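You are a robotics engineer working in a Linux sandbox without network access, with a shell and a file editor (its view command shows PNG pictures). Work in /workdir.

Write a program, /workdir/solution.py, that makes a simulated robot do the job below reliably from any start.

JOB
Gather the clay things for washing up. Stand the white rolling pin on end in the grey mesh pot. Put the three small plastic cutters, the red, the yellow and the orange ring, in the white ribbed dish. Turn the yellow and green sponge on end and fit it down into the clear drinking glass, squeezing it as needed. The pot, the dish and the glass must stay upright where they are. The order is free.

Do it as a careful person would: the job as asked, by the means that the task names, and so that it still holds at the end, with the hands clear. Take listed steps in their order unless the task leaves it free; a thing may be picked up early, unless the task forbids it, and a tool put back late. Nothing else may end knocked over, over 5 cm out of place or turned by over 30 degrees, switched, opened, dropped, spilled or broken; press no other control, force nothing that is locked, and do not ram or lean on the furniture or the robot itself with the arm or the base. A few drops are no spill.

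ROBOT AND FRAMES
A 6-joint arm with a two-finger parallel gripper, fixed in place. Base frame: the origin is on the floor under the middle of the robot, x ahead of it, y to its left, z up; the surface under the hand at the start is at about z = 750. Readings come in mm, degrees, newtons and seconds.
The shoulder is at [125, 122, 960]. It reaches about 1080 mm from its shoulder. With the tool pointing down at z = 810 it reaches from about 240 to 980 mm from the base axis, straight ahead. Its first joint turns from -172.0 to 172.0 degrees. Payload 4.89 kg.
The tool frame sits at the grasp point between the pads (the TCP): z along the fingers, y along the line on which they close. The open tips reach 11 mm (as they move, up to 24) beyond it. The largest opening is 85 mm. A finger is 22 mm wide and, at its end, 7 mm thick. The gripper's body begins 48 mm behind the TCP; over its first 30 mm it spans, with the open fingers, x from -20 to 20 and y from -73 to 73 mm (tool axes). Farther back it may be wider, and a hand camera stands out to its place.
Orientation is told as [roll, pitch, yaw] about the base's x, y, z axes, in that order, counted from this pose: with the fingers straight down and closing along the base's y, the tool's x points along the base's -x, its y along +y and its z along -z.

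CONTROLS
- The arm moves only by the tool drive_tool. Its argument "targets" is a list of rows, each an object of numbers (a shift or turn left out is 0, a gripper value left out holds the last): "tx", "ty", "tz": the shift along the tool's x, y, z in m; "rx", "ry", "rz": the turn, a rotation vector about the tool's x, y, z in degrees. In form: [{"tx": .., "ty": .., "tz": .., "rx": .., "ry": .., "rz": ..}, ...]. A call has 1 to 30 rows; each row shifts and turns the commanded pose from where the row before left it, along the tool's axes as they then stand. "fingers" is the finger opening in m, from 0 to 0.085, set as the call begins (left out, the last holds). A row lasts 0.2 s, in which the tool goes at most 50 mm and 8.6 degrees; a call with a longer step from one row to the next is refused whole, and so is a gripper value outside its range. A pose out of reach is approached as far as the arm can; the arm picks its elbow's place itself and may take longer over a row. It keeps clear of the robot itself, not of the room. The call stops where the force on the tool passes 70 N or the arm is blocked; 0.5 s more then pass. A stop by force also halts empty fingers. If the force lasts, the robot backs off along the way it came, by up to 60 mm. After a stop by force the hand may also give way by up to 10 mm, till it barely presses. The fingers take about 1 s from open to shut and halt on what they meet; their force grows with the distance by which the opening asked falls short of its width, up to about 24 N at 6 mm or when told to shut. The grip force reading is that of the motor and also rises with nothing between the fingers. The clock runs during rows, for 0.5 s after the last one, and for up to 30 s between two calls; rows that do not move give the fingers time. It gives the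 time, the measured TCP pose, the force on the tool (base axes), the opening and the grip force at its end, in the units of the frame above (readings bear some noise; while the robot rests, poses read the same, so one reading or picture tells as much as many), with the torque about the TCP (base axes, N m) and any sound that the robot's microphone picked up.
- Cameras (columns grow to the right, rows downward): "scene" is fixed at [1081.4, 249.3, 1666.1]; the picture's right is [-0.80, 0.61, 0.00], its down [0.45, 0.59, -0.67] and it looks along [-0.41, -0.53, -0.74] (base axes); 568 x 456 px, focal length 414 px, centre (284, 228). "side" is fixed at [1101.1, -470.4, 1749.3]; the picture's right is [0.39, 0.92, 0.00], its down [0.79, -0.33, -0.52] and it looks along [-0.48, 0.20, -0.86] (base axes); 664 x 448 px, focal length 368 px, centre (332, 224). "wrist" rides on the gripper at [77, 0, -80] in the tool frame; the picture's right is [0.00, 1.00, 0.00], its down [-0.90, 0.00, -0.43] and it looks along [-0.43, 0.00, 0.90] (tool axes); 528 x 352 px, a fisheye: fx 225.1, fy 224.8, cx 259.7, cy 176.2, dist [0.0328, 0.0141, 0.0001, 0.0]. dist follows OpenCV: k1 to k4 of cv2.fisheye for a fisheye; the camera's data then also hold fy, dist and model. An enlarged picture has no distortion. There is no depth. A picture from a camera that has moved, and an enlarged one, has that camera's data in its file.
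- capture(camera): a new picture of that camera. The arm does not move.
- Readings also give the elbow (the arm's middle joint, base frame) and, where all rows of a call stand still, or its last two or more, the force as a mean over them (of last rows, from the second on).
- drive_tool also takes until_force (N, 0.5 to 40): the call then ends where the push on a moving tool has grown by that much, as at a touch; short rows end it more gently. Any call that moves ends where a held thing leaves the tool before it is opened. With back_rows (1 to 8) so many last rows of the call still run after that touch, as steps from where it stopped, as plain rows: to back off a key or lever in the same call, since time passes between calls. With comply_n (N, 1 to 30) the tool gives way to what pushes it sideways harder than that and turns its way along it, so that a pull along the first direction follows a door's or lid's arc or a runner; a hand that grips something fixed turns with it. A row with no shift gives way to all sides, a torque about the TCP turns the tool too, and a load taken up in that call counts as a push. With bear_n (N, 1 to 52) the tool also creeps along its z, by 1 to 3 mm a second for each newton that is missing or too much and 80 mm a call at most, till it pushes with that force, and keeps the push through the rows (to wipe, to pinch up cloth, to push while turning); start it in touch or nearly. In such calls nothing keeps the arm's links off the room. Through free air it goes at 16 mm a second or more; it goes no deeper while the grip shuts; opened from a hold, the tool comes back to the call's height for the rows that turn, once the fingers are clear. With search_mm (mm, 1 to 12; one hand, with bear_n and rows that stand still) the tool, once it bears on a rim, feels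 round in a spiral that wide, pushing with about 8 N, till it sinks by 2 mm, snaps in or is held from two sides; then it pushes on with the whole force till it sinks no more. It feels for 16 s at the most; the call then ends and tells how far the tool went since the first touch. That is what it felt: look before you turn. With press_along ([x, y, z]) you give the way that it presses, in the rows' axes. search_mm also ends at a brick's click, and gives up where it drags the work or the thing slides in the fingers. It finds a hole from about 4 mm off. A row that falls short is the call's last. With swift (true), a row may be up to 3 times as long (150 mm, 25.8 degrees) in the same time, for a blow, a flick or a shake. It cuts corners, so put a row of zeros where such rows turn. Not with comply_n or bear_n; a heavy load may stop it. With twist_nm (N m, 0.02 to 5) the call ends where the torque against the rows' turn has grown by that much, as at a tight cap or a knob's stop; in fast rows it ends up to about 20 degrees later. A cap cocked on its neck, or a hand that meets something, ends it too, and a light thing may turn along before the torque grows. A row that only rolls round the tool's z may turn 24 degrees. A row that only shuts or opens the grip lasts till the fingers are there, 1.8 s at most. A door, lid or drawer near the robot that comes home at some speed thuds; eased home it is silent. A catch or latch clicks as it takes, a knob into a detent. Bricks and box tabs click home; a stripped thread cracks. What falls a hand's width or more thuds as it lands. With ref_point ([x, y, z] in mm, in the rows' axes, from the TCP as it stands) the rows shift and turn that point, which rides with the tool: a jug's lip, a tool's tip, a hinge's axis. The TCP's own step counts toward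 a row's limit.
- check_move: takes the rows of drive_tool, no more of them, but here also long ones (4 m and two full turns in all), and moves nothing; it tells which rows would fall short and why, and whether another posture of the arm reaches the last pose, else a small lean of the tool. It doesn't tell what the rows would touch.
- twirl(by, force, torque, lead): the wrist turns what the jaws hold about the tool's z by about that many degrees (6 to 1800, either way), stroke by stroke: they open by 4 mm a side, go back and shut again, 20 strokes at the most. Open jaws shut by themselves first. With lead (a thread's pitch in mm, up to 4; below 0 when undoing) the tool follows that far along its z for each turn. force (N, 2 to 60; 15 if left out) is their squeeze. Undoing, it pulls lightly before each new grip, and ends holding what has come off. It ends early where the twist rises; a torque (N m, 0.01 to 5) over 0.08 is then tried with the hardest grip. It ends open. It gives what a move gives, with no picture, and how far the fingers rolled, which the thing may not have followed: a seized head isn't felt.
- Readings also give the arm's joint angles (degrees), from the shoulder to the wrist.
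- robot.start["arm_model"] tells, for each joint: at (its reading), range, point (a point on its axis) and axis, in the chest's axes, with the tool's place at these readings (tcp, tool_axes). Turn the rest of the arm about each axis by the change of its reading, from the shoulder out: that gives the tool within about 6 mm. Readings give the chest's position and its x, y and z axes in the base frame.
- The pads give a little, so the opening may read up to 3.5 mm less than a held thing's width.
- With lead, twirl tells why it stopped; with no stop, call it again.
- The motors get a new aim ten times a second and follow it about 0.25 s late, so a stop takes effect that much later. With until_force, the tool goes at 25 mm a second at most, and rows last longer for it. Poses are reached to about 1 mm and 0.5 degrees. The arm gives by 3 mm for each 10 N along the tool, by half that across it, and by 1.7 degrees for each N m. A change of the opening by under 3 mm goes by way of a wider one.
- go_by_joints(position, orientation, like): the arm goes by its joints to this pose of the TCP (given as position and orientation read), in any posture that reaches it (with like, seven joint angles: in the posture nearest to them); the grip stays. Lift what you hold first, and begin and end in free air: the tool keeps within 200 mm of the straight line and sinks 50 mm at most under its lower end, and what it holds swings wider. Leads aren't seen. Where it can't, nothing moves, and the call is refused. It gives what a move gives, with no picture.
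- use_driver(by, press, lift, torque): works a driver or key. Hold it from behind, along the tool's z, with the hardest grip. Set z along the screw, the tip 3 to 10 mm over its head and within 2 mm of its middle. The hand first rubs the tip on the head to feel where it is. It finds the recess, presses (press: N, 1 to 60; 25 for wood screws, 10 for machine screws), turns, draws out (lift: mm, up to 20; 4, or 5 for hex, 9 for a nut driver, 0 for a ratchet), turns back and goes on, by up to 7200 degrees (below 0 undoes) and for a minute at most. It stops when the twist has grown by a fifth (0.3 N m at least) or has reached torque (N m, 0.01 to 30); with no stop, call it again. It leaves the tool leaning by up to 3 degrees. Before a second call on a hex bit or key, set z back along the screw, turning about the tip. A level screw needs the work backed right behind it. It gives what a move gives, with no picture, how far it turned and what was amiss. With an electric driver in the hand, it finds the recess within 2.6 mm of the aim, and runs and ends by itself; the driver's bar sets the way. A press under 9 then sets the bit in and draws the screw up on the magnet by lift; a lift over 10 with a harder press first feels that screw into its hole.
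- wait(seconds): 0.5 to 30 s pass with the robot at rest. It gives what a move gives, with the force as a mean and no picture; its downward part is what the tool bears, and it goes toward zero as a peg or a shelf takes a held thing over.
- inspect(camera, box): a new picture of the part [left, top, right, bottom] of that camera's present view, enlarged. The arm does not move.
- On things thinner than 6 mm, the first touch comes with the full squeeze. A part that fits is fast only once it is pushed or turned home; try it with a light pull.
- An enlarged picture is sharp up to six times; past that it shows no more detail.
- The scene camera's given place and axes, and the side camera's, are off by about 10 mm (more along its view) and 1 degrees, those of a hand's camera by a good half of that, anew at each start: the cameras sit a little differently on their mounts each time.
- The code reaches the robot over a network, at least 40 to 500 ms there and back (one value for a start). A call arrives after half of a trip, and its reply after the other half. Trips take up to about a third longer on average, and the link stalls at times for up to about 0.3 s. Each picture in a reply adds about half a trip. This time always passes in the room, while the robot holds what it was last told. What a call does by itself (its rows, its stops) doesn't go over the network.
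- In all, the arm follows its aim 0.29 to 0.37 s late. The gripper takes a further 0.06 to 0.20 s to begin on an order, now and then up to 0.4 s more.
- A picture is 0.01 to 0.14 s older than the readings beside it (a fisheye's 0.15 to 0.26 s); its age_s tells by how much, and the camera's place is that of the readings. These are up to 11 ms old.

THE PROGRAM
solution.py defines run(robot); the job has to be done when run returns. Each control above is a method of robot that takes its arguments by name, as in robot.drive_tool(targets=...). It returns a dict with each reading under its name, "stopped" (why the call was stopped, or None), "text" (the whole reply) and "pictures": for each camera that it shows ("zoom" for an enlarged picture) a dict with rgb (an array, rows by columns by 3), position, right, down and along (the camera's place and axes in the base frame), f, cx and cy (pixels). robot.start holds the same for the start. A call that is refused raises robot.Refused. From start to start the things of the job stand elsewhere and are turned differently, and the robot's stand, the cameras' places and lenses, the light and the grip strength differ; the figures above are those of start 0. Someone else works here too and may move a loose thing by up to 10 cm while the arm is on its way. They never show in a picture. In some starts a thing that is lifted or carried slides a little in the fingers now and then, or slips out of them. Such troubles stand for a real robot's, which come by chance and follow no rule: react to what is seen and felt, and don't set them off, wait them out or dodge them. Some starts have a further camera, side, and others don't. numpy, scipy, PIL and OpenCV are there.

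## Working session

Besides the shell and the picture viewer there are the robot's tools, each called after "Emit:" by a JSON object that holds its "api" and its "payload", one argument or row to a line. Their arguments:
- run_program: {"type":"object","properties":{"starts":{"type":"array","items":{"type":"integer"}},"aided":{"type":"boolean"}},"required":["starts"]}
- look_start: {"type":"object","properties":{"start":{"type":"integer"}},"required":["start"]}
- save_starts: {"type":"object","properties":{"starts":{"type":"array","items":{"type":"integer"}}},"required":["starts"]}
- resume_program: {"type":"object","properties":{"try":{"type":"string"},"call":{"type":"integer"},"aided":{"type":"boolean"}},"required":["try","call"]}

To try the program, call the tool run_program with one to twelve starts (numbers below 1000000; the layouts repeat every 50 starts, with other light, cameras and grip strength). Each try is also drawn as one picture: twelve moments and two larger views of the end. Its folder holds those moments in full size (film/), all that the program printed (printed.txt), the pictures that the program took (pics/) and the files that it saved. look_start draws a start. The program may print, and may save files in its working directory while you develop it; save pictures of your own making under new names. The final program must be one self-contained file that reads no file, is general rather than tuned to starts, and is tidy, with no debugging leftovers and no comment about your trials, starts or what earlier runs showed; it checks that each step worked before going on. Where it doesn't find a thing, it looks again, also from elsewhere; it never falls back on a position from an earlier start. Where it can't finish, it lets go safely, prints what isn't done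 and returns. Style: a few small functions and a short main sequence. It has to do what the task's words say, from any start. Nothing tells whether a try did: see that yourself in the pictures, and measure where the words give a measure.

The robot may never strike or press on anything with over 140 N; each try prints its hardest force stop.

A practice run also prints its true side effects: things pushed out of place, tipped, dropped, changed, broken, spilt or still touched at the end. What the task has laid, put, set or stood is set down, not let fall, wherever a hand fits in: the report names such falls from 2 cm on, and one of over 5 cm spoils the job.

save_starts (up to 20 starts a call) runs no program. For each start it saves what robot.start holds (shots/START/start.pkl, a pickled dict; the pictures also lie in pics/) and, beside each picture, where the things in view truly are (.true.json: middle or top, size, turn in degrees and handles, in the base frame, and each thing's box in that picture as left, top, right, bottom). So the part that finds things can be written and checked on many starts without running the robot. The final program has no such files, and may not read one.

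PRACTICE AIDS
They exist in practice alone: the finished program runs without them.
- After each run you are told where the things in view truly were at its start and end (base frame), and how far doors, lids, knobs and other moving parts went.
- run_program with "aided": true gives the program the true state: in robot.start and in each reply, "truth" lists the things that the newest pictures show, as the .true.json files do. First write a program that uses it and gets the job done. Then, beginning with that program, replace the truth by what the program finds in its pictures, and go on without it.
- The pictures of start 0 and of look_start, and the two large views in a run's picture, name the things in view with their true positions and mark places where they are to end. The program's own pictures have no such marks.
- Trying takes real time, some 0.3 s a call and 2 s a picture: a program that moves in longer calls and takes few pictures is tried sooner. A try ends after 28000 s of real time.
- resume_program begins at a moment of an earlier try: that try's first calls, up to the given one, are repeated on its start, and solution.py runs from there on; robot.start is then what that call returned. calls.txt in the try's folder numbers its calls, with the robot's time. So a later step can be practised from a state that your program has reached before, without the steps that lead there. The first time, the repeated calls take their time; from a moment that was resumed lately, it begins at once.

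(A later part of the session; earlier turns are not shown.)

```bash
cd /workdir && ls && wc -l src/* && cat build.sh && cat src/a_head.py
```

```text
__pycache__
build.sh
dev
pics
runs
scratch
shots
solution.py
src
start0
tools
  149 src/a_head.py
  226 src/b_see.py
  210 src/c_arm.py
  356 src/d_job.py
  941 total
#!/bin/sh
cd /workdir
if [ -n "$1" ]; then cat src/*.py dev/harness.py $(shift; echo $@) > solution.py; else cat src/*.py > solution.py; fi
python3 -m py_compile solution.py && wc -l solution.py
"""Gather the clay things for washing up.

The hand camera surveys the bench and is calibrated from that survey. Each thing is then looked at from
close by, gripped in a pose that keeps the arm clear of the room, set down by touch, and looked at again.
Lengths are in mm and angles in degrees, in the base frame unless the tool's axes are named.
"""
import functools
import itertools
from collections import namedtuple

import cv2
import numpy as np
from scipy import ndimage
from scipy.optimize import least_squares
from scipy.spatial import cKDTree
from scipy.spatial.transform import Rotation

Pose = namedtuple("Pose", "p R")                    # a place, and axes as columns
Find = namedtuple("Find", "score at yaw size")      # at: a thing's middle or a vessel's mouth; yaw: of its long side
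Move = namedtuple("Move", "pose gap hold")          # a grasp or a release; hold: the thing's pose in the tool's axes
Vessel = namedtuple("Vessel", "radius height wall floor circles")   # circles: radius, height, +1 if lighter outward

GOALS = {"red": "dish", "yellow": "dish", "orange": "dish", "sponge": "glass", "pin": "pot"}
CUTTERS = ("red", "yellow", "orange")
PIN, SPONGE = (225, 28, 28), (90, 60, 32)
VESSELS = {"pot": Vessel(40, 98, 3, 4, ((41, 96, 1), (38.5, 10, 1), (33.5, 8, -1))),
           "glass": Vessel(40, 92, 3, 12, ((40.5, 92, 1), (36.5, 92, -1), (28, 4, 1), (24, 4, -1))),
           "dish": Vessel(45, 46, 8.5, 8, ((45.5, 46, -1), (40, 46, 1), (36.5, 40, 1)))}
SURE = {"pot": 0.4, "glass": 0.45, "dish": 0.45, "pin": 0.55, "sponge": 0.45, "red": 0.3, "yellow": 0.45, "orange": 0.3}

TABLE = 750.0
CLUTTER = 105                                       # nothing on the bench is taller than this
WALL_GAP = 7                                        # from the dark line at the bench's edge to the wall
WORK_WIDTH = 1050                                   # the arm keeps this near to the wall on its right
UP = np.array([0.0, 0.0, 1.0])
SHOULDER = np.array([60.0, 0.0, 960.0])
UPPER_ARM, FOREARM, WRIST_ASIDE, WRIST_LINK, HAND = 425, 392, 134, 100, 242
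JOINT_RANGES = np.array([(-160, 160), (-85, 105), (12, 158), (-55, 265), (15, 143), (-170, 170)])
CAMERA = np.array([77.0, 0.0, -80.0])               # in the tool's axes, as is the line of sight past the fingers
SIGHT = np.array([-0.259, 0.0, 0.966])
OPEN = 85


class Trouble(Exception):
    """A step did not work out; it may be tried afresh."""


# ---------------------------------------------------------------- geometry

def vec(*values):
    return np.array(values, float)


def unit(v):
    return v / np.linalg.norm(v, axis=-1, keepdims=True)


def heading(azimuth):
    return vec(np.cos(np.radians(azimuth)), np.sin(np.radians(azimuth)), 0)


def turn(axis, angle):
    return Rotation.from_rotvec(np.radians(angle) * axis).as_matrix()


def ramp(x, zero, one):
    return np.clip((x - zero) / (one - zero), 0, 1)


def shifted(pose, shift):
    return Pose(pose.p + shift, pose.R)


def placed(balls, pose):
    """Balls (x, y, z, radius) that are given in a pose's axes, in the base frame."""
    return np.column_stack([pose.p + balls[:, :3] @ pose.R.T, balls[:, 3]])


def tool_axes(azimuth, tilt, camera_side):
    """Fingers tilted from straight down toward an azimuth; the camera rides ahead (1) or behind (-1)."""
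    h, left = heading(azimuth), heading(azimuth + 90)
    return turn(-left, tilt) @ np.column_stack([camera_side * h, -camera_side * left, -UP])


def joints(pose):
    """The joint angles that reach a pose; the arm is stretched straight toward one that is too far."""
    x, _, z = pose.R.T
    wrist = pose.p - HAND * z - SHOULDER
    base = np.arctan2(wrist[1], wrist[0]) - np.arcsin(min(1, WRIST_ASIDE / np.hypot(*wrist[:2])))
    out, left = heading(np.degrees(base)), heading(np.degrees(base) + 90)
    link = unit(np.cross(z, left))
    u, v = (wrist - WRIST_LINK * link) @ out, (wrist - WRIST_LINK * link)[2]
    elbow = np.arccos(np.clip((u * u + v * v - UPPER_ARM ** 2 - FOREARM ** 2) / (2 * UPPER_ARM * FOREARM), -1, 1))
    shoulder = np.arctan2(u, v) - np.arctan2(FOREARM * np.sin(elbow), UPPER_ARM + FOREARM * np.cos(elbow))
    return np.degrees([base, shoulder, elbow, shoulder + elbow + np.arctan2(link[2], link @ out),
                       np.arccos(z @ left), np.arctan2(np.cross(x, link) @ z, -link @ x)])


def strain(pose):
    """By how much the worst joint would be out of its range; below 0 the pose is within reach."""
    angles = joints(pose)
    return np.max([JOINT_RANGES[:, 0] - angles, angles - JOINT_RANGES[:, 1]])


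def forward(angles):
    """The tool's pose at these joint angles, and the arm as balls in the base frame."""
    _, shoulder, bend, pitch, swivel, roll = np.radians(angles)
    out, left = heading(angles[0]), heading(angles[0] + 90)
    elbow = SHOULDER + UPPER_ARM * (out * np.sin(shoulder) + UP * np.cos(shoulder))
    end = elbow + FOREARM * (out * np.sin(shoulder + bend) + UP * np.cos(shoulder + bend))
    link = out * np.cos(shoulder + bend - pitch) - UP * np.sin(shoulder + bend - pitch)
    z = left * np.cos(swivel) + np.cross(left, link) * np.sin(swivel)
    x = np.cross(link, z) * np.sin(roll) - link * np.cos(roll)
    wrist = end + WRIST_ASIDE * left
    centres = [*np.linspace(elbow, end, 7), end - 20 * left, end + 60 * left, wrist - 20 * link, wrist + WRIST_LINK * link]
    pose = Pose(wrist + WRIST_LINK * link + HAND * z, np.column_stack([x, np.cross(z, x), z]))
    return pose, np.column_stack([centres, [75, 70, 65] + [60] * 8])


def tip_reach(gap):
    """How far the fingertips reach beyond the TCP at this opening."""
    return np.sqrt(55 ** 2 - (gap / 2 - 7) ** 2) - 31


@functools.lru_cache()
def finger_balls(gap):
    """The fingers and their links as balls in the tool's axes."""
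    y, z = gap / 2, tip_reach(gap)
    knuckle = vec(0, np.interp(gap, (0, 30, 85), (53, 58, 62)), np.interp(gap, (0, 30, 85), (-66, -75, -92)), 11)
    finger = [(x, y + 3.5, z - 3.5, 3.5) for x in (-8.5, -3, 3, 8.5)]
    finger += [(x, y + 6.8, z - back, 7) for x in (-4.5, 4.5) for back in (13, 23, 33)]
    finger += [(x, *yz, 12) for x in (-6, 6) for yz in np.linspace((y + 10, z - 46), (13, -72), 3)]
    finger += [ball + (x, 0, 0, 0) for x in (-5, 5) for ball in np.linspace((0, y + 21, z - 52, 11), knuckle, 4)]
    finger += [(0, 24, -85, 21), (0, 0, -68, 20)]
    return np.vstack([finger, np.multiply(finger, (1, -1, 1, 1))])


def hand_balls(gap, load=()):
    """The fingers, the camera, the plug, the hand's body and what it holds, as balls in the tool's axes."""
    body = [(81, 0, -103, 24), (52, 0, -120, 14), (-44, 0, -98, 20), (-44, 0, -116, 20)]
    return np.vstack([finger_balls(gap), body, [(0, 0, -back, 47) for back in (126, 160, 200, 240, 272)], *load])


def at_level(pose, balls, height):
    """The pose, raised or lowered until the lowest of these balls of the tool is this high over the bench."""
    balls = placed(balls, pose)
    return shifted(pose, UP * (TABLE + height - np.min(balls[:, 2] - balls[:, 3])))
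```

```bash
cd /workdir && cat src/b_see.py
```

```text
# ---------------------------------------------------------------- seeing

class Grid:
    """A level patch of the room, sampled at even steps: rows run along x, columns along y."""

    def __init__(self, limits, step):
        self.step = step
        self.xy = np.stack(np.meshgrid(np.arange(*limits[:2], step), np.arange(*limits[2:], step), indexing="ij"), -1)

    @staticmethod
    def around(at, half, step):
        return Grid((at[0] - half, at[0] + half, at[1] - half, at[1] + half), step)

    def at_height(self, height):
        return np.dstack([self.xy, np.full(self.xy.shape[:2], TABLE + height)])

    def offsets(self, half):
        """The x and y offsets of a square kernel's cells."""
        n = int(half / self.step) + 1
        return np.mgrid[-n:n + 1, -n:n + 1] * float(self.step)

    def peaks(self, score, count, apart):
        """The places and cells of the best local maxima."""
        top = (score == ndimage.maximum_filter(score, int(apart / self.step) | 1)) & (score > 0.02)
        cells = np.argwhere(top)[np.argsort(-score[top])[:count]]
        return [(self.xy[tuple(cell)], tuple(cell)) for cell in cells]


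class View:
    """A picture of the hand camera, with its true pose and its colours as logarithms relative to the bench."""

    def __init__(self, picture, hand, mount, cast):
        self.picture, self.hand = picture, hand
        axes = np.column_stack([picture[name] for name in ("right", "down", "along")])
        self.eye = picture["position"] + axes @ mount[:3]
        self.axes = axes @ Rotation.from_rotvec(mount[3:], degrees=True).as_matrix()
        red, green, blue = np.moveaxis(np.log(cv2.GaussianBlur(picture["rgb"].astype("f4"), (0, 0), 0.6) + 8), 2, 0)
        self.redness, self.blueness = red - green - cast[0], blue - green - cast[1]
        self.free = self.unhidden()
        warm = (abs(self.redness - self.blueness - 0.33) < 0.19) & (self.blueness < -0.08)
        self.wood = self.free & warm & (abs(self.redness - 0.1) < 0.11) & (green > 4.3)
        self.light = green - (np.median(green[self.wood]) if self.wood.any() else 5.0)

    def project(self, points):
        pic = self.picture
        x, y, z = np.moveaxis((points - self.eye) @ self.axes, -1, 0)
        if "dist" in pic:
            r = np.hypot(x, y) + 1e-9
            angle = np.arctan2(r, z)
            scale = angle * np.polyval([*pic["dist"][::-1], 1], angle ** 2) / r
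        else:
            scale = 1 / np.maximum(z, 1e-3)
        return pic["cx"] + pic["f"] * scale * x, pic["cy"] + pic.get("fy", pic["f"]) * scale * y

    def unhidden(self):
        """Where the picture shows the room: not on the hand, and not outside the lens's circle."""
        pic = self.picture
        free = np.ones(pic["rgb"].shape[:2], "u1")
        for *at, radius in self.hand:
            size = 1.15 * pic["f"] * (radius + 2.5) / np.linalg.norm(at - self.eye)
            cv2.circle(free, np.int32(np.clip(self.project(at), -1e4, 1e4)), int(size), 0, -1)
        if "dist" in pic:
            rows, columns = np.indices(free.shape)
            free[np.hypot(columns - pic["cx"], rows - pic["cy"]) > 1.13 * pic["f"]] = 0
        return free > 0

    def sample(self, image, points):
        """An image of this view, read where these points of the room appear; NaN where they are hidden."""
        return ndimage.map_coordinates(np.where(self.free, image, np.nan), self.project(points)[::-1], order=1, cval=np.nan)

    def colour(self, name):
        """From 0 to 1, how well each pixel has this colour."""
        r, b, light = self.redness, self.blueness, self.light
        tests = {"red": lambda: (ramp(r, 0.3, 0.5), ramp(b, -0.22, -0.1), ramp(b, 0.36, 0.26)),
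                 "orange": lambda: (ramp(r, 0.24, 0.38), ramp(b, -0.08, -0.2), ramp(r + 0.3 * b, 0.1, 0.2)),
                 "yellow": lambda: (ramp(b, -0.5, -0.8), ramp(r, 0.28, 0.2)),
                 "green": lambda: (ramp(r, -0.1, -0.3), ramp(b, -0.05, -0.15)),
                 "sponge": lambda: (np.maximum(self.colour("green"), ramp(b, -0.45, -0.65) * ramp(r, 0.28, 0.2)),),
                 "pin": lambda: (ramp(abs(r), 0.16, 0.08), ramp(b, -0.14, -0.04), ramp(light + b, -0.4, -0.1))}
        return np.prod(tests[name](), axis=0)


def fuse(views, points, images, unseen=0.0):
    """The mean of the views' images at these points, in which near views count more."""
    total, weights = 1e-3 * unseen, 1e-3
    for view, image in zip(views, images):
        values = view.sample(image, points)
        weight = np.isfinite(values) * (300 / np.linalg.norm(points - view.eye, axis=-1)) ** 3
        total, weights = total + weight * np.nan_to_num(values), weights + weight
    return total / weights


def colour_map(views, grid, height, name, unseen=0.0):
    return fuse(views, grid.at_height(height), [view.colour(name) for view in views], unseen)


def match(image, kernel):
    return cv2.filter2D(np.float32(image), -1, np.float32(kernel), borderType=cv2.BORDER_CONSTANT)


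def calibrate(views, bench):
    """The camera's offset on its mount (shift and turn), such that the sight lines of common features meet."""
    grid, sift = Grid(bench, 1.5), cv2.SIFT_create(contrastThreshold=0.02)
    points, features = grid.at_height(2), []
    for view in views:
        flat = view.sample(np.clip(np.exp(view.light) * 150, 0, 255), points)
        keys, looks = sift.detectAndCompute(np.uint8(np.nan_to_num(flat)), np.uint8(np.isfinite(flat)))
        features.append((np.array([points[0, 0] + grid.step * vec(key.pt[1], key.pt[0], 0) for key in keys]), looks))
    pairs, spots = [], []
    for i, j in itertools.combinations(range(len(views)), 2):
        for best, second in cv2.BFMatcher().knnMatch(features[i][1], features[j][1], k=2):
            a, b = features[i][0][best.queryIdx], features[j][0][best.trainIdx]
            if best.distance < 0.8 * second.distance and np.linalg.norm(a - b) < 50:
                pairs.append((i, j))
                spots.append((a, b))
    eyes, axes = np.array([v.eye for v in views])[pairs], np.array([v.axes for v in views])[pairs]
    rays = np.einsum("nkij,nki->nkj", axes, unit(spots - eyes))

    def misses(mount):
        moved = eyes + axes @ mount[:3]
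        lines = np.einsum("nkij,nkj->nki", axes, rays @ Rotation.from_rotvec(mount[3:], degrees=True).as_matrix().T)
        apart = np.sum((moved[:, 1] - moved[:, 0]) * unit(np.cross(lines[:, 0], lines[:, 1])), axis=1)
        return np.r_[apart, mount[:3] / 15, mount[3:] / 1.5]

    rough = least_squares(misses, np.zeros(6), loss="soft_l1").x
    return least_squares(misses, rough, loss="cauchy", f_scale=0.5).x


def colour_cast(view):
    """How far the light's colour puts the wood in front of the robot off its usual redness and blueness."""
    points = Grid((700, 1050, -400, 100), 4).at_height(0)
    return vec(*(np.nanmedian(view.sample(image, points)) for image in (view.redness, view.blueness))) - (0.12, -0.26)


def find_bench(views):
    """The near and far edges of the bench, the wall on its right, and the left end of the working strip."""
    grid = Grid((150, 1400, -1100, 100), 3)
    x, y = grid.xy[:, 0, 0], grid.xy[0, :, 1]
    wood = fuse(views, grid.at_height(0), [view.wood for view in views]) > 0.5
    end = y[(wood.sum(axis=0) * grid.step < 80) & (y < -300)].max(initial=y[0])
    along = wood[:, y > end].sum(axis=1) * grid.step > 80
    if along.sum() < 50:
        raise Trouble("the bench is not in view")
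    light = np.median(fuse(views, grid.at_height(0)[along], [view.light for view in views]), axis=0)
    wall = y[np.argmin(np.where(abs(y - end) < 45, light, np.inf))] - WALL_GAP
    return x[along][0], x[along][-1], wall, wall + WORK_WIDTH


def circle_score(views, grid, radius, height, sign):
    """For each centre: how much of a level circle shows as an edge in the views, and how much of it they see."""
    edges, seen = 0, 0
    for view in views:
        light = cv2.GaussianBlur(view.sample(view.light + view.blueness / 2, grid.at_height(height)), (3, 3), 0.6)
        slopes = np.array(np.gradient(light, grid.step))
        slopes /= np.sqrt(np.sum(slopes ** 2, axis=0) + 0.02 ** 2)
        edges, seen = edges + np.nan_to_num(slopes), seen + np.isfinite(slopes[0])
    offsets = grid.offsets(radius + 2 * grid.step)
    ring = ramp(abs(np.hypot(*offsets) - radius), grid.step, 0)
    ring /= ring.sum()
    return sum(match(edge, sign * ring * offset / radius) for edge, offset in zip(edges, offsets)), match(seen, ring)


def find_vessel(views, grid, name):
    """Places where the vessel's circles show as edges, each at its own height."""
    vessel = VESSELS[name]
    edges, seen = np.sum([circle_score(views, grid, *circle) for circle in vessel.circles], axis=0)
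    score = edges / (seen + 0.15 * len(vessel.circles) * len(views) ** 0.5)
    return [Find(score[cell], vec(*at, TABLE + vessel.height), 0, None) for at, cell in grid.peaks(score, 3, 60)]


def find_box(image, grid, size, margin=8):
    """The places and headings at which a box's footprint is filled and its border is not."""
    x, y = grid.offsets(np.hypot(*size[:2]) / 2 + 2 * margin)
    yaws, scores = np.arange(0, 180, 1.5 * grid.step), []
    for yaw in yaws:
        c, s, _ = heading(yaw)
        out = np.maximum(abs(c * x + s * y) - size[0] / 2, abs(c * y - s * x) - size[1] / 2)
        inside = ramp(out, grid.step / 2, -grid.step / 2)
        border = ramp(out, margin + grid.step, margin) - inside
        scores.append(match(image, inside / inside.sum() - border / border.sum()))
    score, best = np.max(scores, axis=0), np.argmax(scores, axis=0)
    return [Find(score[cell], vec(*at, TABLE + size[2] / 2), yaws[best[cell]], size) for at, cell in grid.peaks(score, 2, 80)]


def find_pin(views, grid):
    return find_box(colour_map(views, grid, PIN[2] / 2, "pin", 0.5), grid, PIN)


def find_sponge(views, grid):
    """The sponge, on whichever of its three faces it rests."""
    finds = []
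    for size in itertools.permutations(SPONGE):
        if size[0] > size[1]:
            footprint = np.min([colour_map(views, grid, height, "sponge", 0.5) for height in (3, size[2] - 1)], axis=0)
            finds += find_box(footprint, grid, size)
    return sorted(finds, key=lambda find: -find.score)


def find_cutter(views, grid, name):
    """Spots of the cutter's colour and size; the heading is that of the spot's flattest sides."""
    image = colour_map(views, grid, 7, name)
    x, y = grid.offsets(20)
    distance = np.hypot(x, y)
    body = (distance < 9) & (distance > 5) if name == "orange" else distance < 7
    border = (distance > 13) & (distance < 19)
    score = match(image, body / body.sum() - 2.5 * border / border.sum())
    finds = []
    for at, cell in grid.peaks(score, 4, 20):
        spot = grid.xy[(image > 0.4 * score[cell]) & (np.linalg.norm(grid.xy - at, axis=-1) < 13)]
        widths = {yaw: np.ptp(spot @ heading(yaw + 90)[:2]) + grid.step for yaw in range(0, 180, 5)}
        yaw = min(widths, key=widths.get)
        middle = cv2.moments(cv2.convexHull(np.float32(spot - at)))
        at = at + vec(middle["m10"], middle["m01"]) / (middle["m00"] + 1e-6)
        finds.append(Find(score[cell], vec(*at, TABLE + 7), yaw, (widths[(yaw + 90) % 180], widths[yaw], 13)))
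    return finds


def find(name, views, grid):
    """The likely places of a thing, the best first."""
    if name in VESSELS:
        return find_vessel(views, grid, name)
    if name in CUTTERS:
        return find_cutter(views, grid, name)
    return find_pin(views, grid) if name == "pin" else find_sponge(views, grid)
```

```bash
cd /workdir && cat src/c_arm.py
```

```text
# ---------------------------------------------------------------- the room and the arm

class Room:
    """What is known of the room: the bench's limits, the job's things, and points at which there may be clutter."""

    def __init__(self):
        self.bench, self.things, self.guesses = (0, 0, -2000, 2000), {}, {}
        self.points, self.tree = np.zeros((0, 3)), None

    def start_map(self, views):
        """Fill the space over the bench with points, and carve away those that the views see past."""
        self.bench = find_bench(views)
        layers = [Grid(self.bench + (10 + 0.7 * height) * vec(1, -1, 1, 0), 3).at_height(height) for height in range(3, 80, 5)]
        self.points = np.vstack([layer.reshape(-1, 3) for layer in layers])
        for view in views:
            self.carve(view)

    def carve(self, view):
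        empty = view.sample(np.maximum(view.wood, view.colour("green")), self.points) > 0.95
        self.points, self.tree = self.points[~empty], None

    def note(self, name, thing):
        self.things[name], self.tree = thing, None

    def clutter(self):
        """A search tree of the points that belong to none of the job's things."""
        if self.tree is None:
            points = self.points
            for name, thing in self.things.items():
                if name in VESSELS:
                    points = points[np.hypot(*(points - thing.at).T[:2]) > VESSELS[name].radius + 8]
                else:
                    points = points[self.distance(name, points * (1, 1, 0) + thing.at * UP) > 8]
            self.tree = cKDTree(points)
        return self.tree

    def distance(self, name, points):
        thing = self.things[name]
        offset = points - thing.at
        if name in VESSELS:
            radius, _, wall, *_ = VESSELS[name]
            return np.hypot(np.hypot(*offset.T[:2]) - radius + wall / 2, np.maximum(offset[:, 2], 0)) - wall / 2
        return np.linalg.norm(np.maximum(abs(offset @ turn(UP, thing.yaw)) - np.divide(thing.size, 2), 0), axis=1)

    def distance_to_all(self, balls, ignore=()):
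        """How far these balls stay from the wall, the strip's end and all that is on the bench."""
        points, y = balls[:, :3], balls[:, 1]
        distances = [self.clutter().query(points, distance_upper_bound=110)[0], y - self.bench[2], self.bench[3] - y]
        distances += [self.distance(name, points) for name in self.things if name not in ignore]
        return np.min(distances - balls[:, 3])

    def clearance(self, pose, balls, ignore=(), slack=0):
        """How far the arm and these balls of the tool stay from everything, with the tool in this pose."""
        if strain(pose) > slack:
            return -np.inf
        arm = forward(joints(pose))[1]
        return min(self.distance_to_all(np.vstack([placed(balls, pose), arm]), ignore), np.min(arm[:, 2] - arm[:, 3]) - TABLE)

    def clearance_down(self, pose, gap, load=(), ignore=()):
        """The least clearance of the hand on the straight way down from its hovering place to this pose."""
        top = hover(pose, hand_balls(gap, load))
        if max(strain(pose), strain(top)) > 0:
            return -np.inf
        way = [self.clearance(Pose(p, pose.R), hand_balls(gap), ignore) for p in np.linspace(pose.p, top.p, 6)[:-1]]
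        return min(*way, self.clearance(top, hand_balls(gap, load)) - 10)


def row(a, b):
    """The row of drive_tool that leads from one pose to the next."""
    shift, spin = a.R.T @ (b.p - a.p) / 1000, Rotation.from_matrix(a.R.T @ b.R).as_rotvec(degrees=True)
    return dict(zip(("tx", "ty", "tz", "rx", "ry", "rz"), map(float, (*shift, *spin))))


def swing(start, goal, bulge):
    """Poses, one for each row, that ease the joints from start to goal while the tool bulges aside."""
    first, last, count = joints(start), joints(goal), 3
    while True:
        shares = (1 - np.cos(np.linspace(0, np.pi, count + 1))) / 2
        path = [shifted(forward(first + t * (last - first))[0], np.sin(np.pi * t) * bulge) for t in shares]
        steps = np.array([list(row(a, b).values()) for a, b in zip(path, path[1:])])
        excess = max(np.linalg.norm(steps[:, :3], axis=1).max() / 0.047, np.linalg.norm(steps[:, 3:], axis=1).max() / 8)
        if excess <= 1:
            return path[1:]
        count = int(count * excess) + 1


class Arm:
    """The robot, its commanded pose, what it holds (as balls in the tool's axes), and its camera's calibration."""

    def __init__(self, robot, room):
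        self.robot, self.room, self.now = robot, room, robot.start
        self.pose, self.load, self.grasps = self.measured(), (), []
        self.mount, self.cast = np.zeros(6), np.zeros(2)

    def measured(self):
        axes = Rotation.from_euler("xyz", self.now["orientation"], degrees=True).as_matrix() * (-1, 1, -1)
        return Pose(vec(*self.now["position"]), axes)

    @property
    def gap(self):
        return int(np.clip(round(self.now["finger_gap"]), 0, OPEN))

    def balls(self):
        return hand_balls(self.gap, self.load)

    def drive(self, path, **options):
        """Pass through the poses; tells what stopped the tool on the way, if anything did."""
        for i in range(0, len(path), 30):
            poses = [self.pose, *path[i:i + 30]]
            try:
                self.now = self.robot.drive_tool(targets=[row(a, b) for a, b in zip(poses, poses[1:])], **options)
            except self.robot.Refused as refusal:
                raise Trouble(refusal) from refusal
            stop = self.now["stopped"] or ("a row fell short" if "out of reach" in self.now["text"] else None)
            self.pose = self.measured() if stop else poses[-1]
            if stop:
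                return stop
        return None

    def slide(self, to, step=15, **options):
        """Move gently along a straight line; tells what stopped the tool, if anything did."""
        start, axes = self.pose
        count = int(np.linalg.norm(to - start) / step) + 2
        stop = self.drive([Pose(p, axes) for p in np.linspace(start, to, count)[1:]], **options)
        reached = self.measured().p
        if not stop:
            self.pose = Pose(to + 0.2 * (reached - to), axes)
        elif "row's line" in stop:
            self.pose = Pose(start + unit(to - start) * (unit(to - start) @ (reached - start)), axes)
        return stop

    def grip(self, gap):
        self.drive([self.pose], fingers=min(gap, OPEN) / 1000)

    def rise(self):
        """Go straight up, over the clutter."""
        above = hover(self.pose, self.balls()).p
        stop = above[2] > self.pose.p[2] + 1 and self.slide(above)
        if stop:
            raise Trouble(stop)

    def travel(self, goal, gap=None):
        """Swing to a pose through free air, bulging aside where the plain way is too near to something."""
        options = {} if gap is None else {"fingers": gap / 1000}
        balls = hand_balls(max(self.gap, gap or 0), self.load)
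        slack = max(0, strain(self.pose)) + 1
        need = min(25, *(self.room.clearance(pose, balls, slack=slack) - 3 for pose in (self.pose, goal)))
        if need == -np.inf:
            raise Trouble("a pose is out of reach")
        bulges = itertools.product((0, -80, 80, -160), (0, 80, -80, 180, -180), (0, 50, 120, 220))
        for bulge in sorted(bulges, key=np.linalg.norm):
            path = swing(self.pose, goal, vec(*bulge))
            high = all(at_level(pose, balls, CLUTTER).p[2] <= pose.p[2] for pose in path)
            if high and all(self.room.clearance(pose, balls, slack=slack) >= need for pose in path):
                stop = self.drive(path + [goal], **options)
                if stop:
                    raise Trouble(stop)
                return
        raise Trouble("no free way")

    def view(self, at=None):
        """A picture of the hand camera; with a place given, an enlarged one of its surroundings."""
        hand = placed(np.vstack([finger_balls(self.gap), *self.load]), self.measured())
        view = View(self.robot.capture(camera="wrist")["pictures"]["wrist"], hand, self.mount, self.cast)
        self.room.carve(view)
        if at is None:
            return view
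        rows, columns = view.free.shape
        u, v = np.clip(view.project(at), 55, (columns - 55, rows - 55)).astype(int).tolist()
        reply = self.robot.inspect(camera="wrist", box=[u - 55, v - 55, u + 55, v + 55])
        return View(reply["pictures"]["zoom"], hand, self.mount, self.cast)

    def effort(self, pose):
        """How far the joints have to turn to get to a pose."""
        return np.abs(joints(pose) - joints(self.pose)).max()

    def face(self, at, distance, bearing=None):
        """Bring the camera over a place, looking as straight down as can be; bearing is the side it should ride on."""
        balls, options = self.balls(), []
        for azimuth, tilt, side in itertools.product(range(0, 360, 30), (0, 15, 30, 45), (1, -1)):
            axes = tool_axes(azimuth, tilt, side)
            pose = Pose(at - axes @ (distance * SIGHT + CAMERA), axes)
            pose = max(pose, hover(pose, balls), key=lambda pose: pose.p[2])
            askew = self.effort(pose) / 12 if bearing is None else -15 * axes[:, 0] @ heading(bearing)
            options.append((abs(side * tilt - 15) + askew, pose))
        self.travel(needed(cheapest(options, lambda pose: self.room.clearance(pose, balls), 15, 35), "look"))


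def hover(pose, balls):
    return at_level(pose, balls, CLUTTER + 25)


def cheapest(options, clearance, least, ample):
    """Of (cost, option) pairs the cheapest, or None; each mm short of ample clearance adds to the cost."""
    lowest, best = np.inf, None
    for cost, option in sorted(options, key=lambda pair: pair[0]):
        if cost >= lowest:
            break
        clear = clearance(option)
        if clear > least and cost + 5 * max(0, ample - clear) < lowest:
            lowest, best = cost + 5 * max(0, ample - clear), option
    return best


def needed(plan, purpose):
    if plan is None:
        raise Trouble(f"there is no room to {purpose}")
    return plan
```

```bash
cd /workdir && cat src/d_job.py
```

```text
# ---------------------------------------------------------------- looking for things

def survey(arm, shift=0):
    """Photograph the whole bench, calibrate the camera, map the clutter, and guess where the job's things are."""
    room = arm.room
    arm.travel(Pose(vec(600, -200, 1120), tool_axes(0, 0, -1)))
    view = arm.view()
    arm.cast = arm.cast + colour_cast(view)
    if not room.guesses:
        room.bench = find_bench([View(view.picture, view.hand, arm.mount, arm.cast)])
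    views = []
    for x, y, bearing in ((520, 720, 90), (900, 760, 120), (700, 450, 150), (950, 480, 180), (930, 200, 210),
                          (680, 170, 240), (400, 130, 270), (420, 400, 240)):
        arm.face(vec(x + shift, room.bench[2] + y + shift, TABLE), 380, bearing)
        views.append(arm.view())
    arm.mount = calibrate([View(view.picture, view.hand, np.zeros(6), arm.cast) for view in views], (250, 1200, *room.bench[2:]))
    views = [View(view.picture, view.hand, arm.mount, arm.cast) for view in views]
    room.start_map(views)
    for name in SURE:
        finds = find(name, views, Grid(room.bench, 4 if name in ("pin", "sponge") else 2))
        room.guesses[name] = [guess for guess in finds if guess.score > SURE[name] / 2]
        if name not in room.things and room.guesses[name]:
            room.note(name, room.guesses[name].pop(0))


def glance(arm, name, near):
    """The likely places of a thing around a place, as seen from where the hand is."""
    return find(name, [arm.view()], Grid.around(near, 230 if name == "pin" else 160, 1.5))


def spot(arm, name, near):
    """Look at a thing from straight above, following it if it is not where expected; notes it and tells if it was seen."""
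    for _ in range(3):
        arm.face(vec(*near[:2], TABLE), 390 if name == "pin" else 290)
        finds = glance(arm, name, near)
        if name in CUTTERS and finds:
            finds = find(name, [arm.view(finds[0].at)], Grid.around(finds[0].at, 30, 0.5))
        if not finds or finds[0].score < SURE[name]:
            return False
        arm.room.note(name, finds[0])
        if np.linalg.norm((finds[0].at - near)[:2]) < 15:
            break
        near = finds[0].at
    return True


def locate(arm, name):
    """Find a thing: where it was last, at the other likely places, and then after a new survey."""
    room = arm.room
    for afresh in (False, True):
        if afresh:
            room.things.pop(name, None)
            survey(arm, shift=np.random.uniform(0, 50))
        if any(spot(arm, name, guess.at) for guess in [room.things[name]] * (name in room.things) + room.guesses[name]):
            return
    raise Trouble(f"the {name} is not to be seen")


def stays(arm, name):
    """Whether a thing still shows best at its noted place; a cutter that is hidden from here is taken to be there."""
    known = arm.room.things[name].at
    finds = glance(arm, name, known)
    best = finds[0].score if finds else 0
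    there = any(np.linalg.norm(at - known) < (22 if name == "pin" else 10) and score > 0.8 * best for score, at, *_ in finds)
    return there or (name in CUTTERS and best < SURE[name])


def showing(view, name, vessel):
    """The area of the thing's colour that is seen inside its vessel."""
    shape = VESSELS[GOALS[name]]
    grid = Grid.around(vessel.at, shape.radius, 1)
    inside = np.linalg.norm(grid.xy - vessel.at[:2], axis=-1) < shape.radius - shape.wall - 2
    return colour_map([view], grid, 12 if name in CUTTERS else shape.height, name)[inside].sum()


# ---------------------------------------------------------------- planning

def load_balls(name, hold):
    """A held thing as balls in the tool's axes."""
    if name in CUTTERS:
        return [(*hold.p, 8)]
    length, width, thickness = PIN if name == "pin" else SPONGE
    along = np.linspace(-1, 1, length // 15) * (length - thickness) / 2
    return placed(np.array([(x, y * (width - thickness) / 2, 0, thickness / 2) for x in along for y in (-1, 1)]), hold)


def grasp_at(thing, point, axes, foot, gap, push=0):
    """The grasp with the TCP at a point, or over it as low as the fingers can go.

    foot is the way to the thing's foot; push is how far the closing fingers push a soft thing ahead.
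    """
    pose = max(Pose(point, axes), at_level(Pose(point, axes), finger_balls(14), 2), key=lambda pose: pose.p[2])
    own = np.column_stack([foot, axes[:, 1], np.cross(foot, axes[:, 1])])
    return Move(pose, int(min(gap, OPEN)), Pose((thing.at - pose.p) @ axes + (0, 0, push), axes.T @ own))


def grasps(name, thing):
    """(cost, grasp) pairs: a cutter from above across its narrow way, a long thing with the hand aslant along it."""
    if name in CUTTERS:
        for swerve, tilt, side in itertools.product(range(0, 360, 15), (0, 6, 12, 18, 25, 32, 40), (1, -1)):
            width = np.linalg.norm(heading(swerve)[:2] * (thing.size[1], thing.size[0]), 2 if name == "orange" else 1)
            axes = tool_axes(thing.yaw + swerve, tilt, side)
            point = thing.at - (22 - tilt / 4) * axes[:, 2]
            cost = 0.8 * tilt + 6 * (width - thing.size[1]) + (name != "orange") * 20 * abs(heading(swerve)[1])
            yield cost, grasp_at(thing, point, axes, -UP, width + 9)
    else:
        behind, spare, push, flattest = (15, 11, 0, 50) if name == "pin" else (22, 16, 9, 65)
        for end, tilt in itertools.product((0, 180), range(25, flattest + 1, 5)):
            foot = heading(thing.yaw + end) if thing.size[0] > thing.size[2] else -UP
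            axes = tool_axes(thing.yaw + end, tilt, 1)
            yield abs(tilt - 42), grasp_at(thing, thing.at - behind * foot, axes, foot, thing.size[1] + spare, push)


def releases(name, hold, gap, things):
    """(cost, release) pairs: a cutter on a free spot of the dish, a long thing upright in the middle of its vessel."""
    mouth, shape = things[GOALS[name]].at, VESSELS[GOALS[name]]
    if name in CUTTERS:
        ways = itertools.product(range(0, 360, 30), (0, 8, 16, 23, 30, 36, 42), (1, -1))
        for (azimuth, tilt, side), ahead, lift in itertools.product(ways, (-13, -6, 0, 7, 14), (0, 6, 12)):
            axes, place = tool_axes(azimuth, tilt, side), mouth + ahead * heading(azimuth)
            crowding = sum(max(0, 22 - np.linalg.norm((things[other].at - place)[:2])) for other in CUTTERS if other in things)
            pose = at_level(Pose(place - axes @ hold.p, axes), finger_balls(gap), shape.floor + 1 + lift)
            yield 0.4 * tilt - abs(ahead) + 3 * crowding + 3 * lift, Move(pose, gap + 5, hold)
    else:
        height, gap = (shape.floor + PIN[0] / 2, 46) if name == "pin" else (shape.height + 3, 70)
        for azimuth in range(0, 360, 10):
            axes = np.column_stack([-UP, heading(azimuth - 90), -heading(azimuth)]) @ hold.R.T
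            yield 0, Move(Pose(vec(*mouth[:2], TABLE + height) - axes @ hold.p, axes), gap, hold)


def choose(arm, options, clearance, least, ample):
    """The best of these (cost, move) pairs, mindful also of how far the joints have to turn."""
    return cheapest([(cost + arm.effort(move.pose) / 20, move) for cost, move in options], clearance, least, ample)


def drawn_back(pose):
    return shifted(pose, -70 * pose.R[:, 2])


def plan_release(arm, name, hold, gap, ample=3):
    """A clear release, from which the hand can also be drawn back."""
    room, load = arm.room, load_balls(name, hold)

    def clearance(move):
        clear = room.clearance_down(move.pose, move.gap, load, [name, *CUTTERS])
        return clear if name in CUTTERS else min(clear, room.clearance_down(drawn_back(move.pose), move.gap, ignore=[name]))
    return choose(arm, releases(name, hold, gap, room.things), clearance, -2, ample)


def plan_grasp(arm, name, thing):
    """A clear grasp from which the thing can also be put where it belongs; grasps tried before count as less clear."""
    least, ample = (3, 12) if name == "sponge" else (-2, 6)

    def clearance(move):
        tried = sum(np.linalg.norm(move.pose.p - p) < 8 and np.trace(move.pose.R.T @ axes) > 2.98 for (p, axes), _, _ in arm.grasps)
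        clear = min(ample, arm.room.clearance_down(move.pose, move.gap, load_balls(name, move.hold), [name])) - 4 * tried
        fits = clear > least and (name in CUTTERS or plan_release(arm, name, move.hold, 30, ample=-2))
        return clear if fits else -np.inf
    return choose(arm, grasps(name, thing), clearance, least, ample)


def plan_press(arm, name, height, shift=np.zeros(3)):
    """Shut fingers with their tips in the middle of a thing, this high over the bench, and free to shift from there."""
    middle, options = arm.room.things[name].at, []
    for azimuth, tilt, side in itertools.product(range(0, 360, 20), (0, 10, 20, 30, 40), (1, -1)):
        axes = tool_axes(azimuth, tilt, side)
        pose = Pose(middle - tip_reach(0) * axes[:, 2] + tilt / 6 * heading(azimuth), axes)
        options.append((tilt, Move(at_level(pose, finger_balls(0), height), 0, None)))
    return choose(arm, options, lambda move: min(arm.room.clearance_down(shifted(move.pose, part), 0, ignore=["sponge", name])
                                                 for part in np.linspace(0, shift, 1 + 3 * shift.any())), 0, 12)


def plan_drag(arm):
    """A shift of the sponge over free bench, to a place that has room to spare for gripping it."""
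    room, sponge = arm.room, arm.room.things["sponge"]
    balls = np.array(load_balls("sponge", Pose(sponge.at, turn(UP, sponge.yaw))))

    def clearance(shift):
        clear = min(room.distance_to_all(balls + (*part, 0), ["sponge"]) for part in np.linspace(shift / 8, shift, 8))
        good = clear > 2 and all(plan_grasp(arm, "sponge", sponge._replace(at=sponge.at + share * shift)) for share in (0.7, 1))
        return clear if good and plan_press(arm, "sponge", sponge.size[2] - 8, shift) else -np.inf
    shifts = itertools.product((40, 70, 100, 140, 180, 230), range(0, 360, 15))
    return cheapest([(length / 2, length * heading(azimuth)) for length, azimuth in shifts], clearance, 2, 12)


# ---------------------------------------------------------------- handling

def go_over(arm, move):
    arm.travel(hover(move.pose, hand_balls(move.gap, arm.load)), None if len(arm.load) else move.gap)


def line_up(arm, name, plan, height):
    """Come down to this height over the planned move, and start afresh whenever the named thing is seen to have moved."""
    for _ in range(3):
        move = needed(plan(), f"get at the {name}")
        go_over(arm, move)
        if stays(arm, name):
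            stop = arm.slide(move.pose.p + height * UP, 8, until_force=5)
            if stop:
                raise Trouble(stop)
            if stays(arm, name):
                return move
            arm.rise()
        locate(arm, name)
    raise Trouble(f"the {name} does not stay in view")


def lower(arm, pose, beyond, force):
    """Go down to a pose, and beyond it, until the tool touches something; tells how far above the pose it ended."""
    arm.slide(pose.p - beyond * UP, 4, until_force=force)
    return arm.pose.p[2] - pose.p[2]


def is_held(arm, name):
    if name == "sponge":
        return arm.view().colour("sponge")[190:250, 245:275].mean() > 0.5
    return 5 < arm.gap < 34


def draw_nearer(arm):
    """Where the sponge cannot be gripped as it lies, drag it with the fingertips to where it can."""
    for _ in range(3):
        sponge = arm.room.things["sponge"]
        if plan_grasp(arm, "sponge", sponge):
            return
        shift = needed(plan_drag(arm), "shift the sponge")
        press = plan_press(arm, "sponge", sponge.size[2] - 8, shift)
        go_over(arm, press)
        if stays(arm, "sponge") and lower(arm, press.pose, 0, 6) < 8:
            arm.slide(arm.pose.p + shift, 5, until_force=9)
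            arm.room.note("sponge", sponge._replace(at=sponge.at + 0.9 * shift))
        arm.rise()
        locate(arm, "sponge")


def pick(arm, name):
    """Grip a thing and lift it over the clutter."""
    things = arm.room.things
    locate(arm, name)
    if name == "sponge":
        draw_nearer(arm)
    grasp = line_up(arm, name, lambda: plan_grasp(arm, name, things[name]), 30)
    arm.grasps.append(grasp)
    if lower(arm, grasp.pose, 0, 4) > 4:
        raise Trouble(f"the fingers met something on the way to the {name}")
    width = things[name].size[1]
    arm.grip(width / 2 if name == "sponge" else 0)
    if arm.gap > width + 2.5:
        arm.grip(grasp.gap)
        raise Trouble(f"the {name} lies askew between the fingers")
    del things[name]
    arm.load = load_balls(name, grasp.hold)
    arm.rise()
    if not is_held(arm, name):
        raise Trouble(f"the {name} did not come along")


def note_let_go(arm, name):
    """The hand holds nothing any more; the thing is taken to be under where it was held."""
    size = {"pin": (50, 50, PIN[0]), "sponge": (SPONGE[1], SPONGE[1], SPONGE[0])}.get(name, (14, 14, 14))
    x, y, _ = arm.pose.p + arm.pose.R @ arm.grasps[-1].hold.p
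    arm.room.note(name, Find(0, vec(x, y, TABLE + size[2] / 2), 0, size))
    arm.load = ()


def let_go(arm, name, gap):
    """Open the fingers, draw them back from a long thing along their length, and rise."""
    arm.grip(gap)
    note_let_go(arm, name)
    if name not in CUTTERS:
        arm.slide(drawn_back(arm.pose).p)
    arm.rise()


def set_down(arm, name):
    """Lower the held thing into its vessel by touch, and let it go."""
    hold = arm.grasps[-1].hold
    entered, beyond, force = {"pin": (80, 30, 2.5), "sponge": (27, 0, 5)}.get(name, (27, 3, 2.5))
    release = line_up(arm, GOALS[name], lambda: plan_release(arm, name, hold, arm.gap), entered)
    short = lower(arm, release.pose, beyond, force)
    if not is_held(arm, name):
        raise Trouble(f"the {name} slipped out")
    if short > 24:
        raise Trouble(f"the {name} met something on its way in")
    let_go(arm, name, release.gap)


def press_home(arm):
    """Push the sponge down into the glass with shut fingers; tells whether it went all the way."""
    press = needed(plan_press(arm, "glass", VESSELS["glass"].height + 4), "press the sponge").pose
    arm.travel(shifted(press, 80 * UP), 0)
    short = lower(arm, press, 0, 8)
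    arm.slide(press.p + 80 * UP)
    return short < 15


def recover(arm, name):
    """Get the hand free and over the clutter; what it still holds goes back where it was taken from."""
    arm.rise()
    if len(arm.load) and is_held(arm, name):
        grasp = arm.grasps[-1]
        go_over(arm, grasp)
        lower(arm, grasp.pose, 5, 3)
        let_go(arm, name, grasp.gap)
    elif len(arm.load):
        note_let_go(arm, name)


def is_in(arm, name):
    """Whether the thing is seen in its vessel."""
    vessel = GOALS[name]
    spot(arm, vessel, arm.room.things[vessel].at)
    return showing(arm.view(), name, arm.room.things[vessel]) > (20 if name in CUTTERS else 1000)


def attempt(step, *args):
    """The result of a step, or None after trouble."""
    try:
        return step(*args)
    except Trouble as trouble:
        print("trouble:", trouble)
        return None


def take_stock(arm):
    """Survey the bench and find the vessels."""
    arm.rise()
    arm.grip(0)
    survey(arm)
    for name in VESSELS:
        locate(arm, name)
    return True


def carry(arm, name):
    pick(arm, name)
    set_down(arm, name)


def put_away(arm, name):
    """Bring a thing to its vessel, trying afresh after any trouble; tells whether it is there."""
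    for _ in range(3):
        attempt(carry, arm, name)
        attempt(recover, arm, name)
        if attempt(is_in, arm, name):
            return name != "sponge" or any(attempt(press_home, arm) for _ in range(3))
    return False


def run(robot):
    arm, left = Arm(robot, Room()), list(GOALS)
    if any(attempt(take_stock, arm) for _ in range(3)):
        for _ in range(2):
            left = [name for name in left if not put_away(arm, name)]
    for name in left:
        print(f"not done: the {name} is not in the {GOALS[name]}")
```

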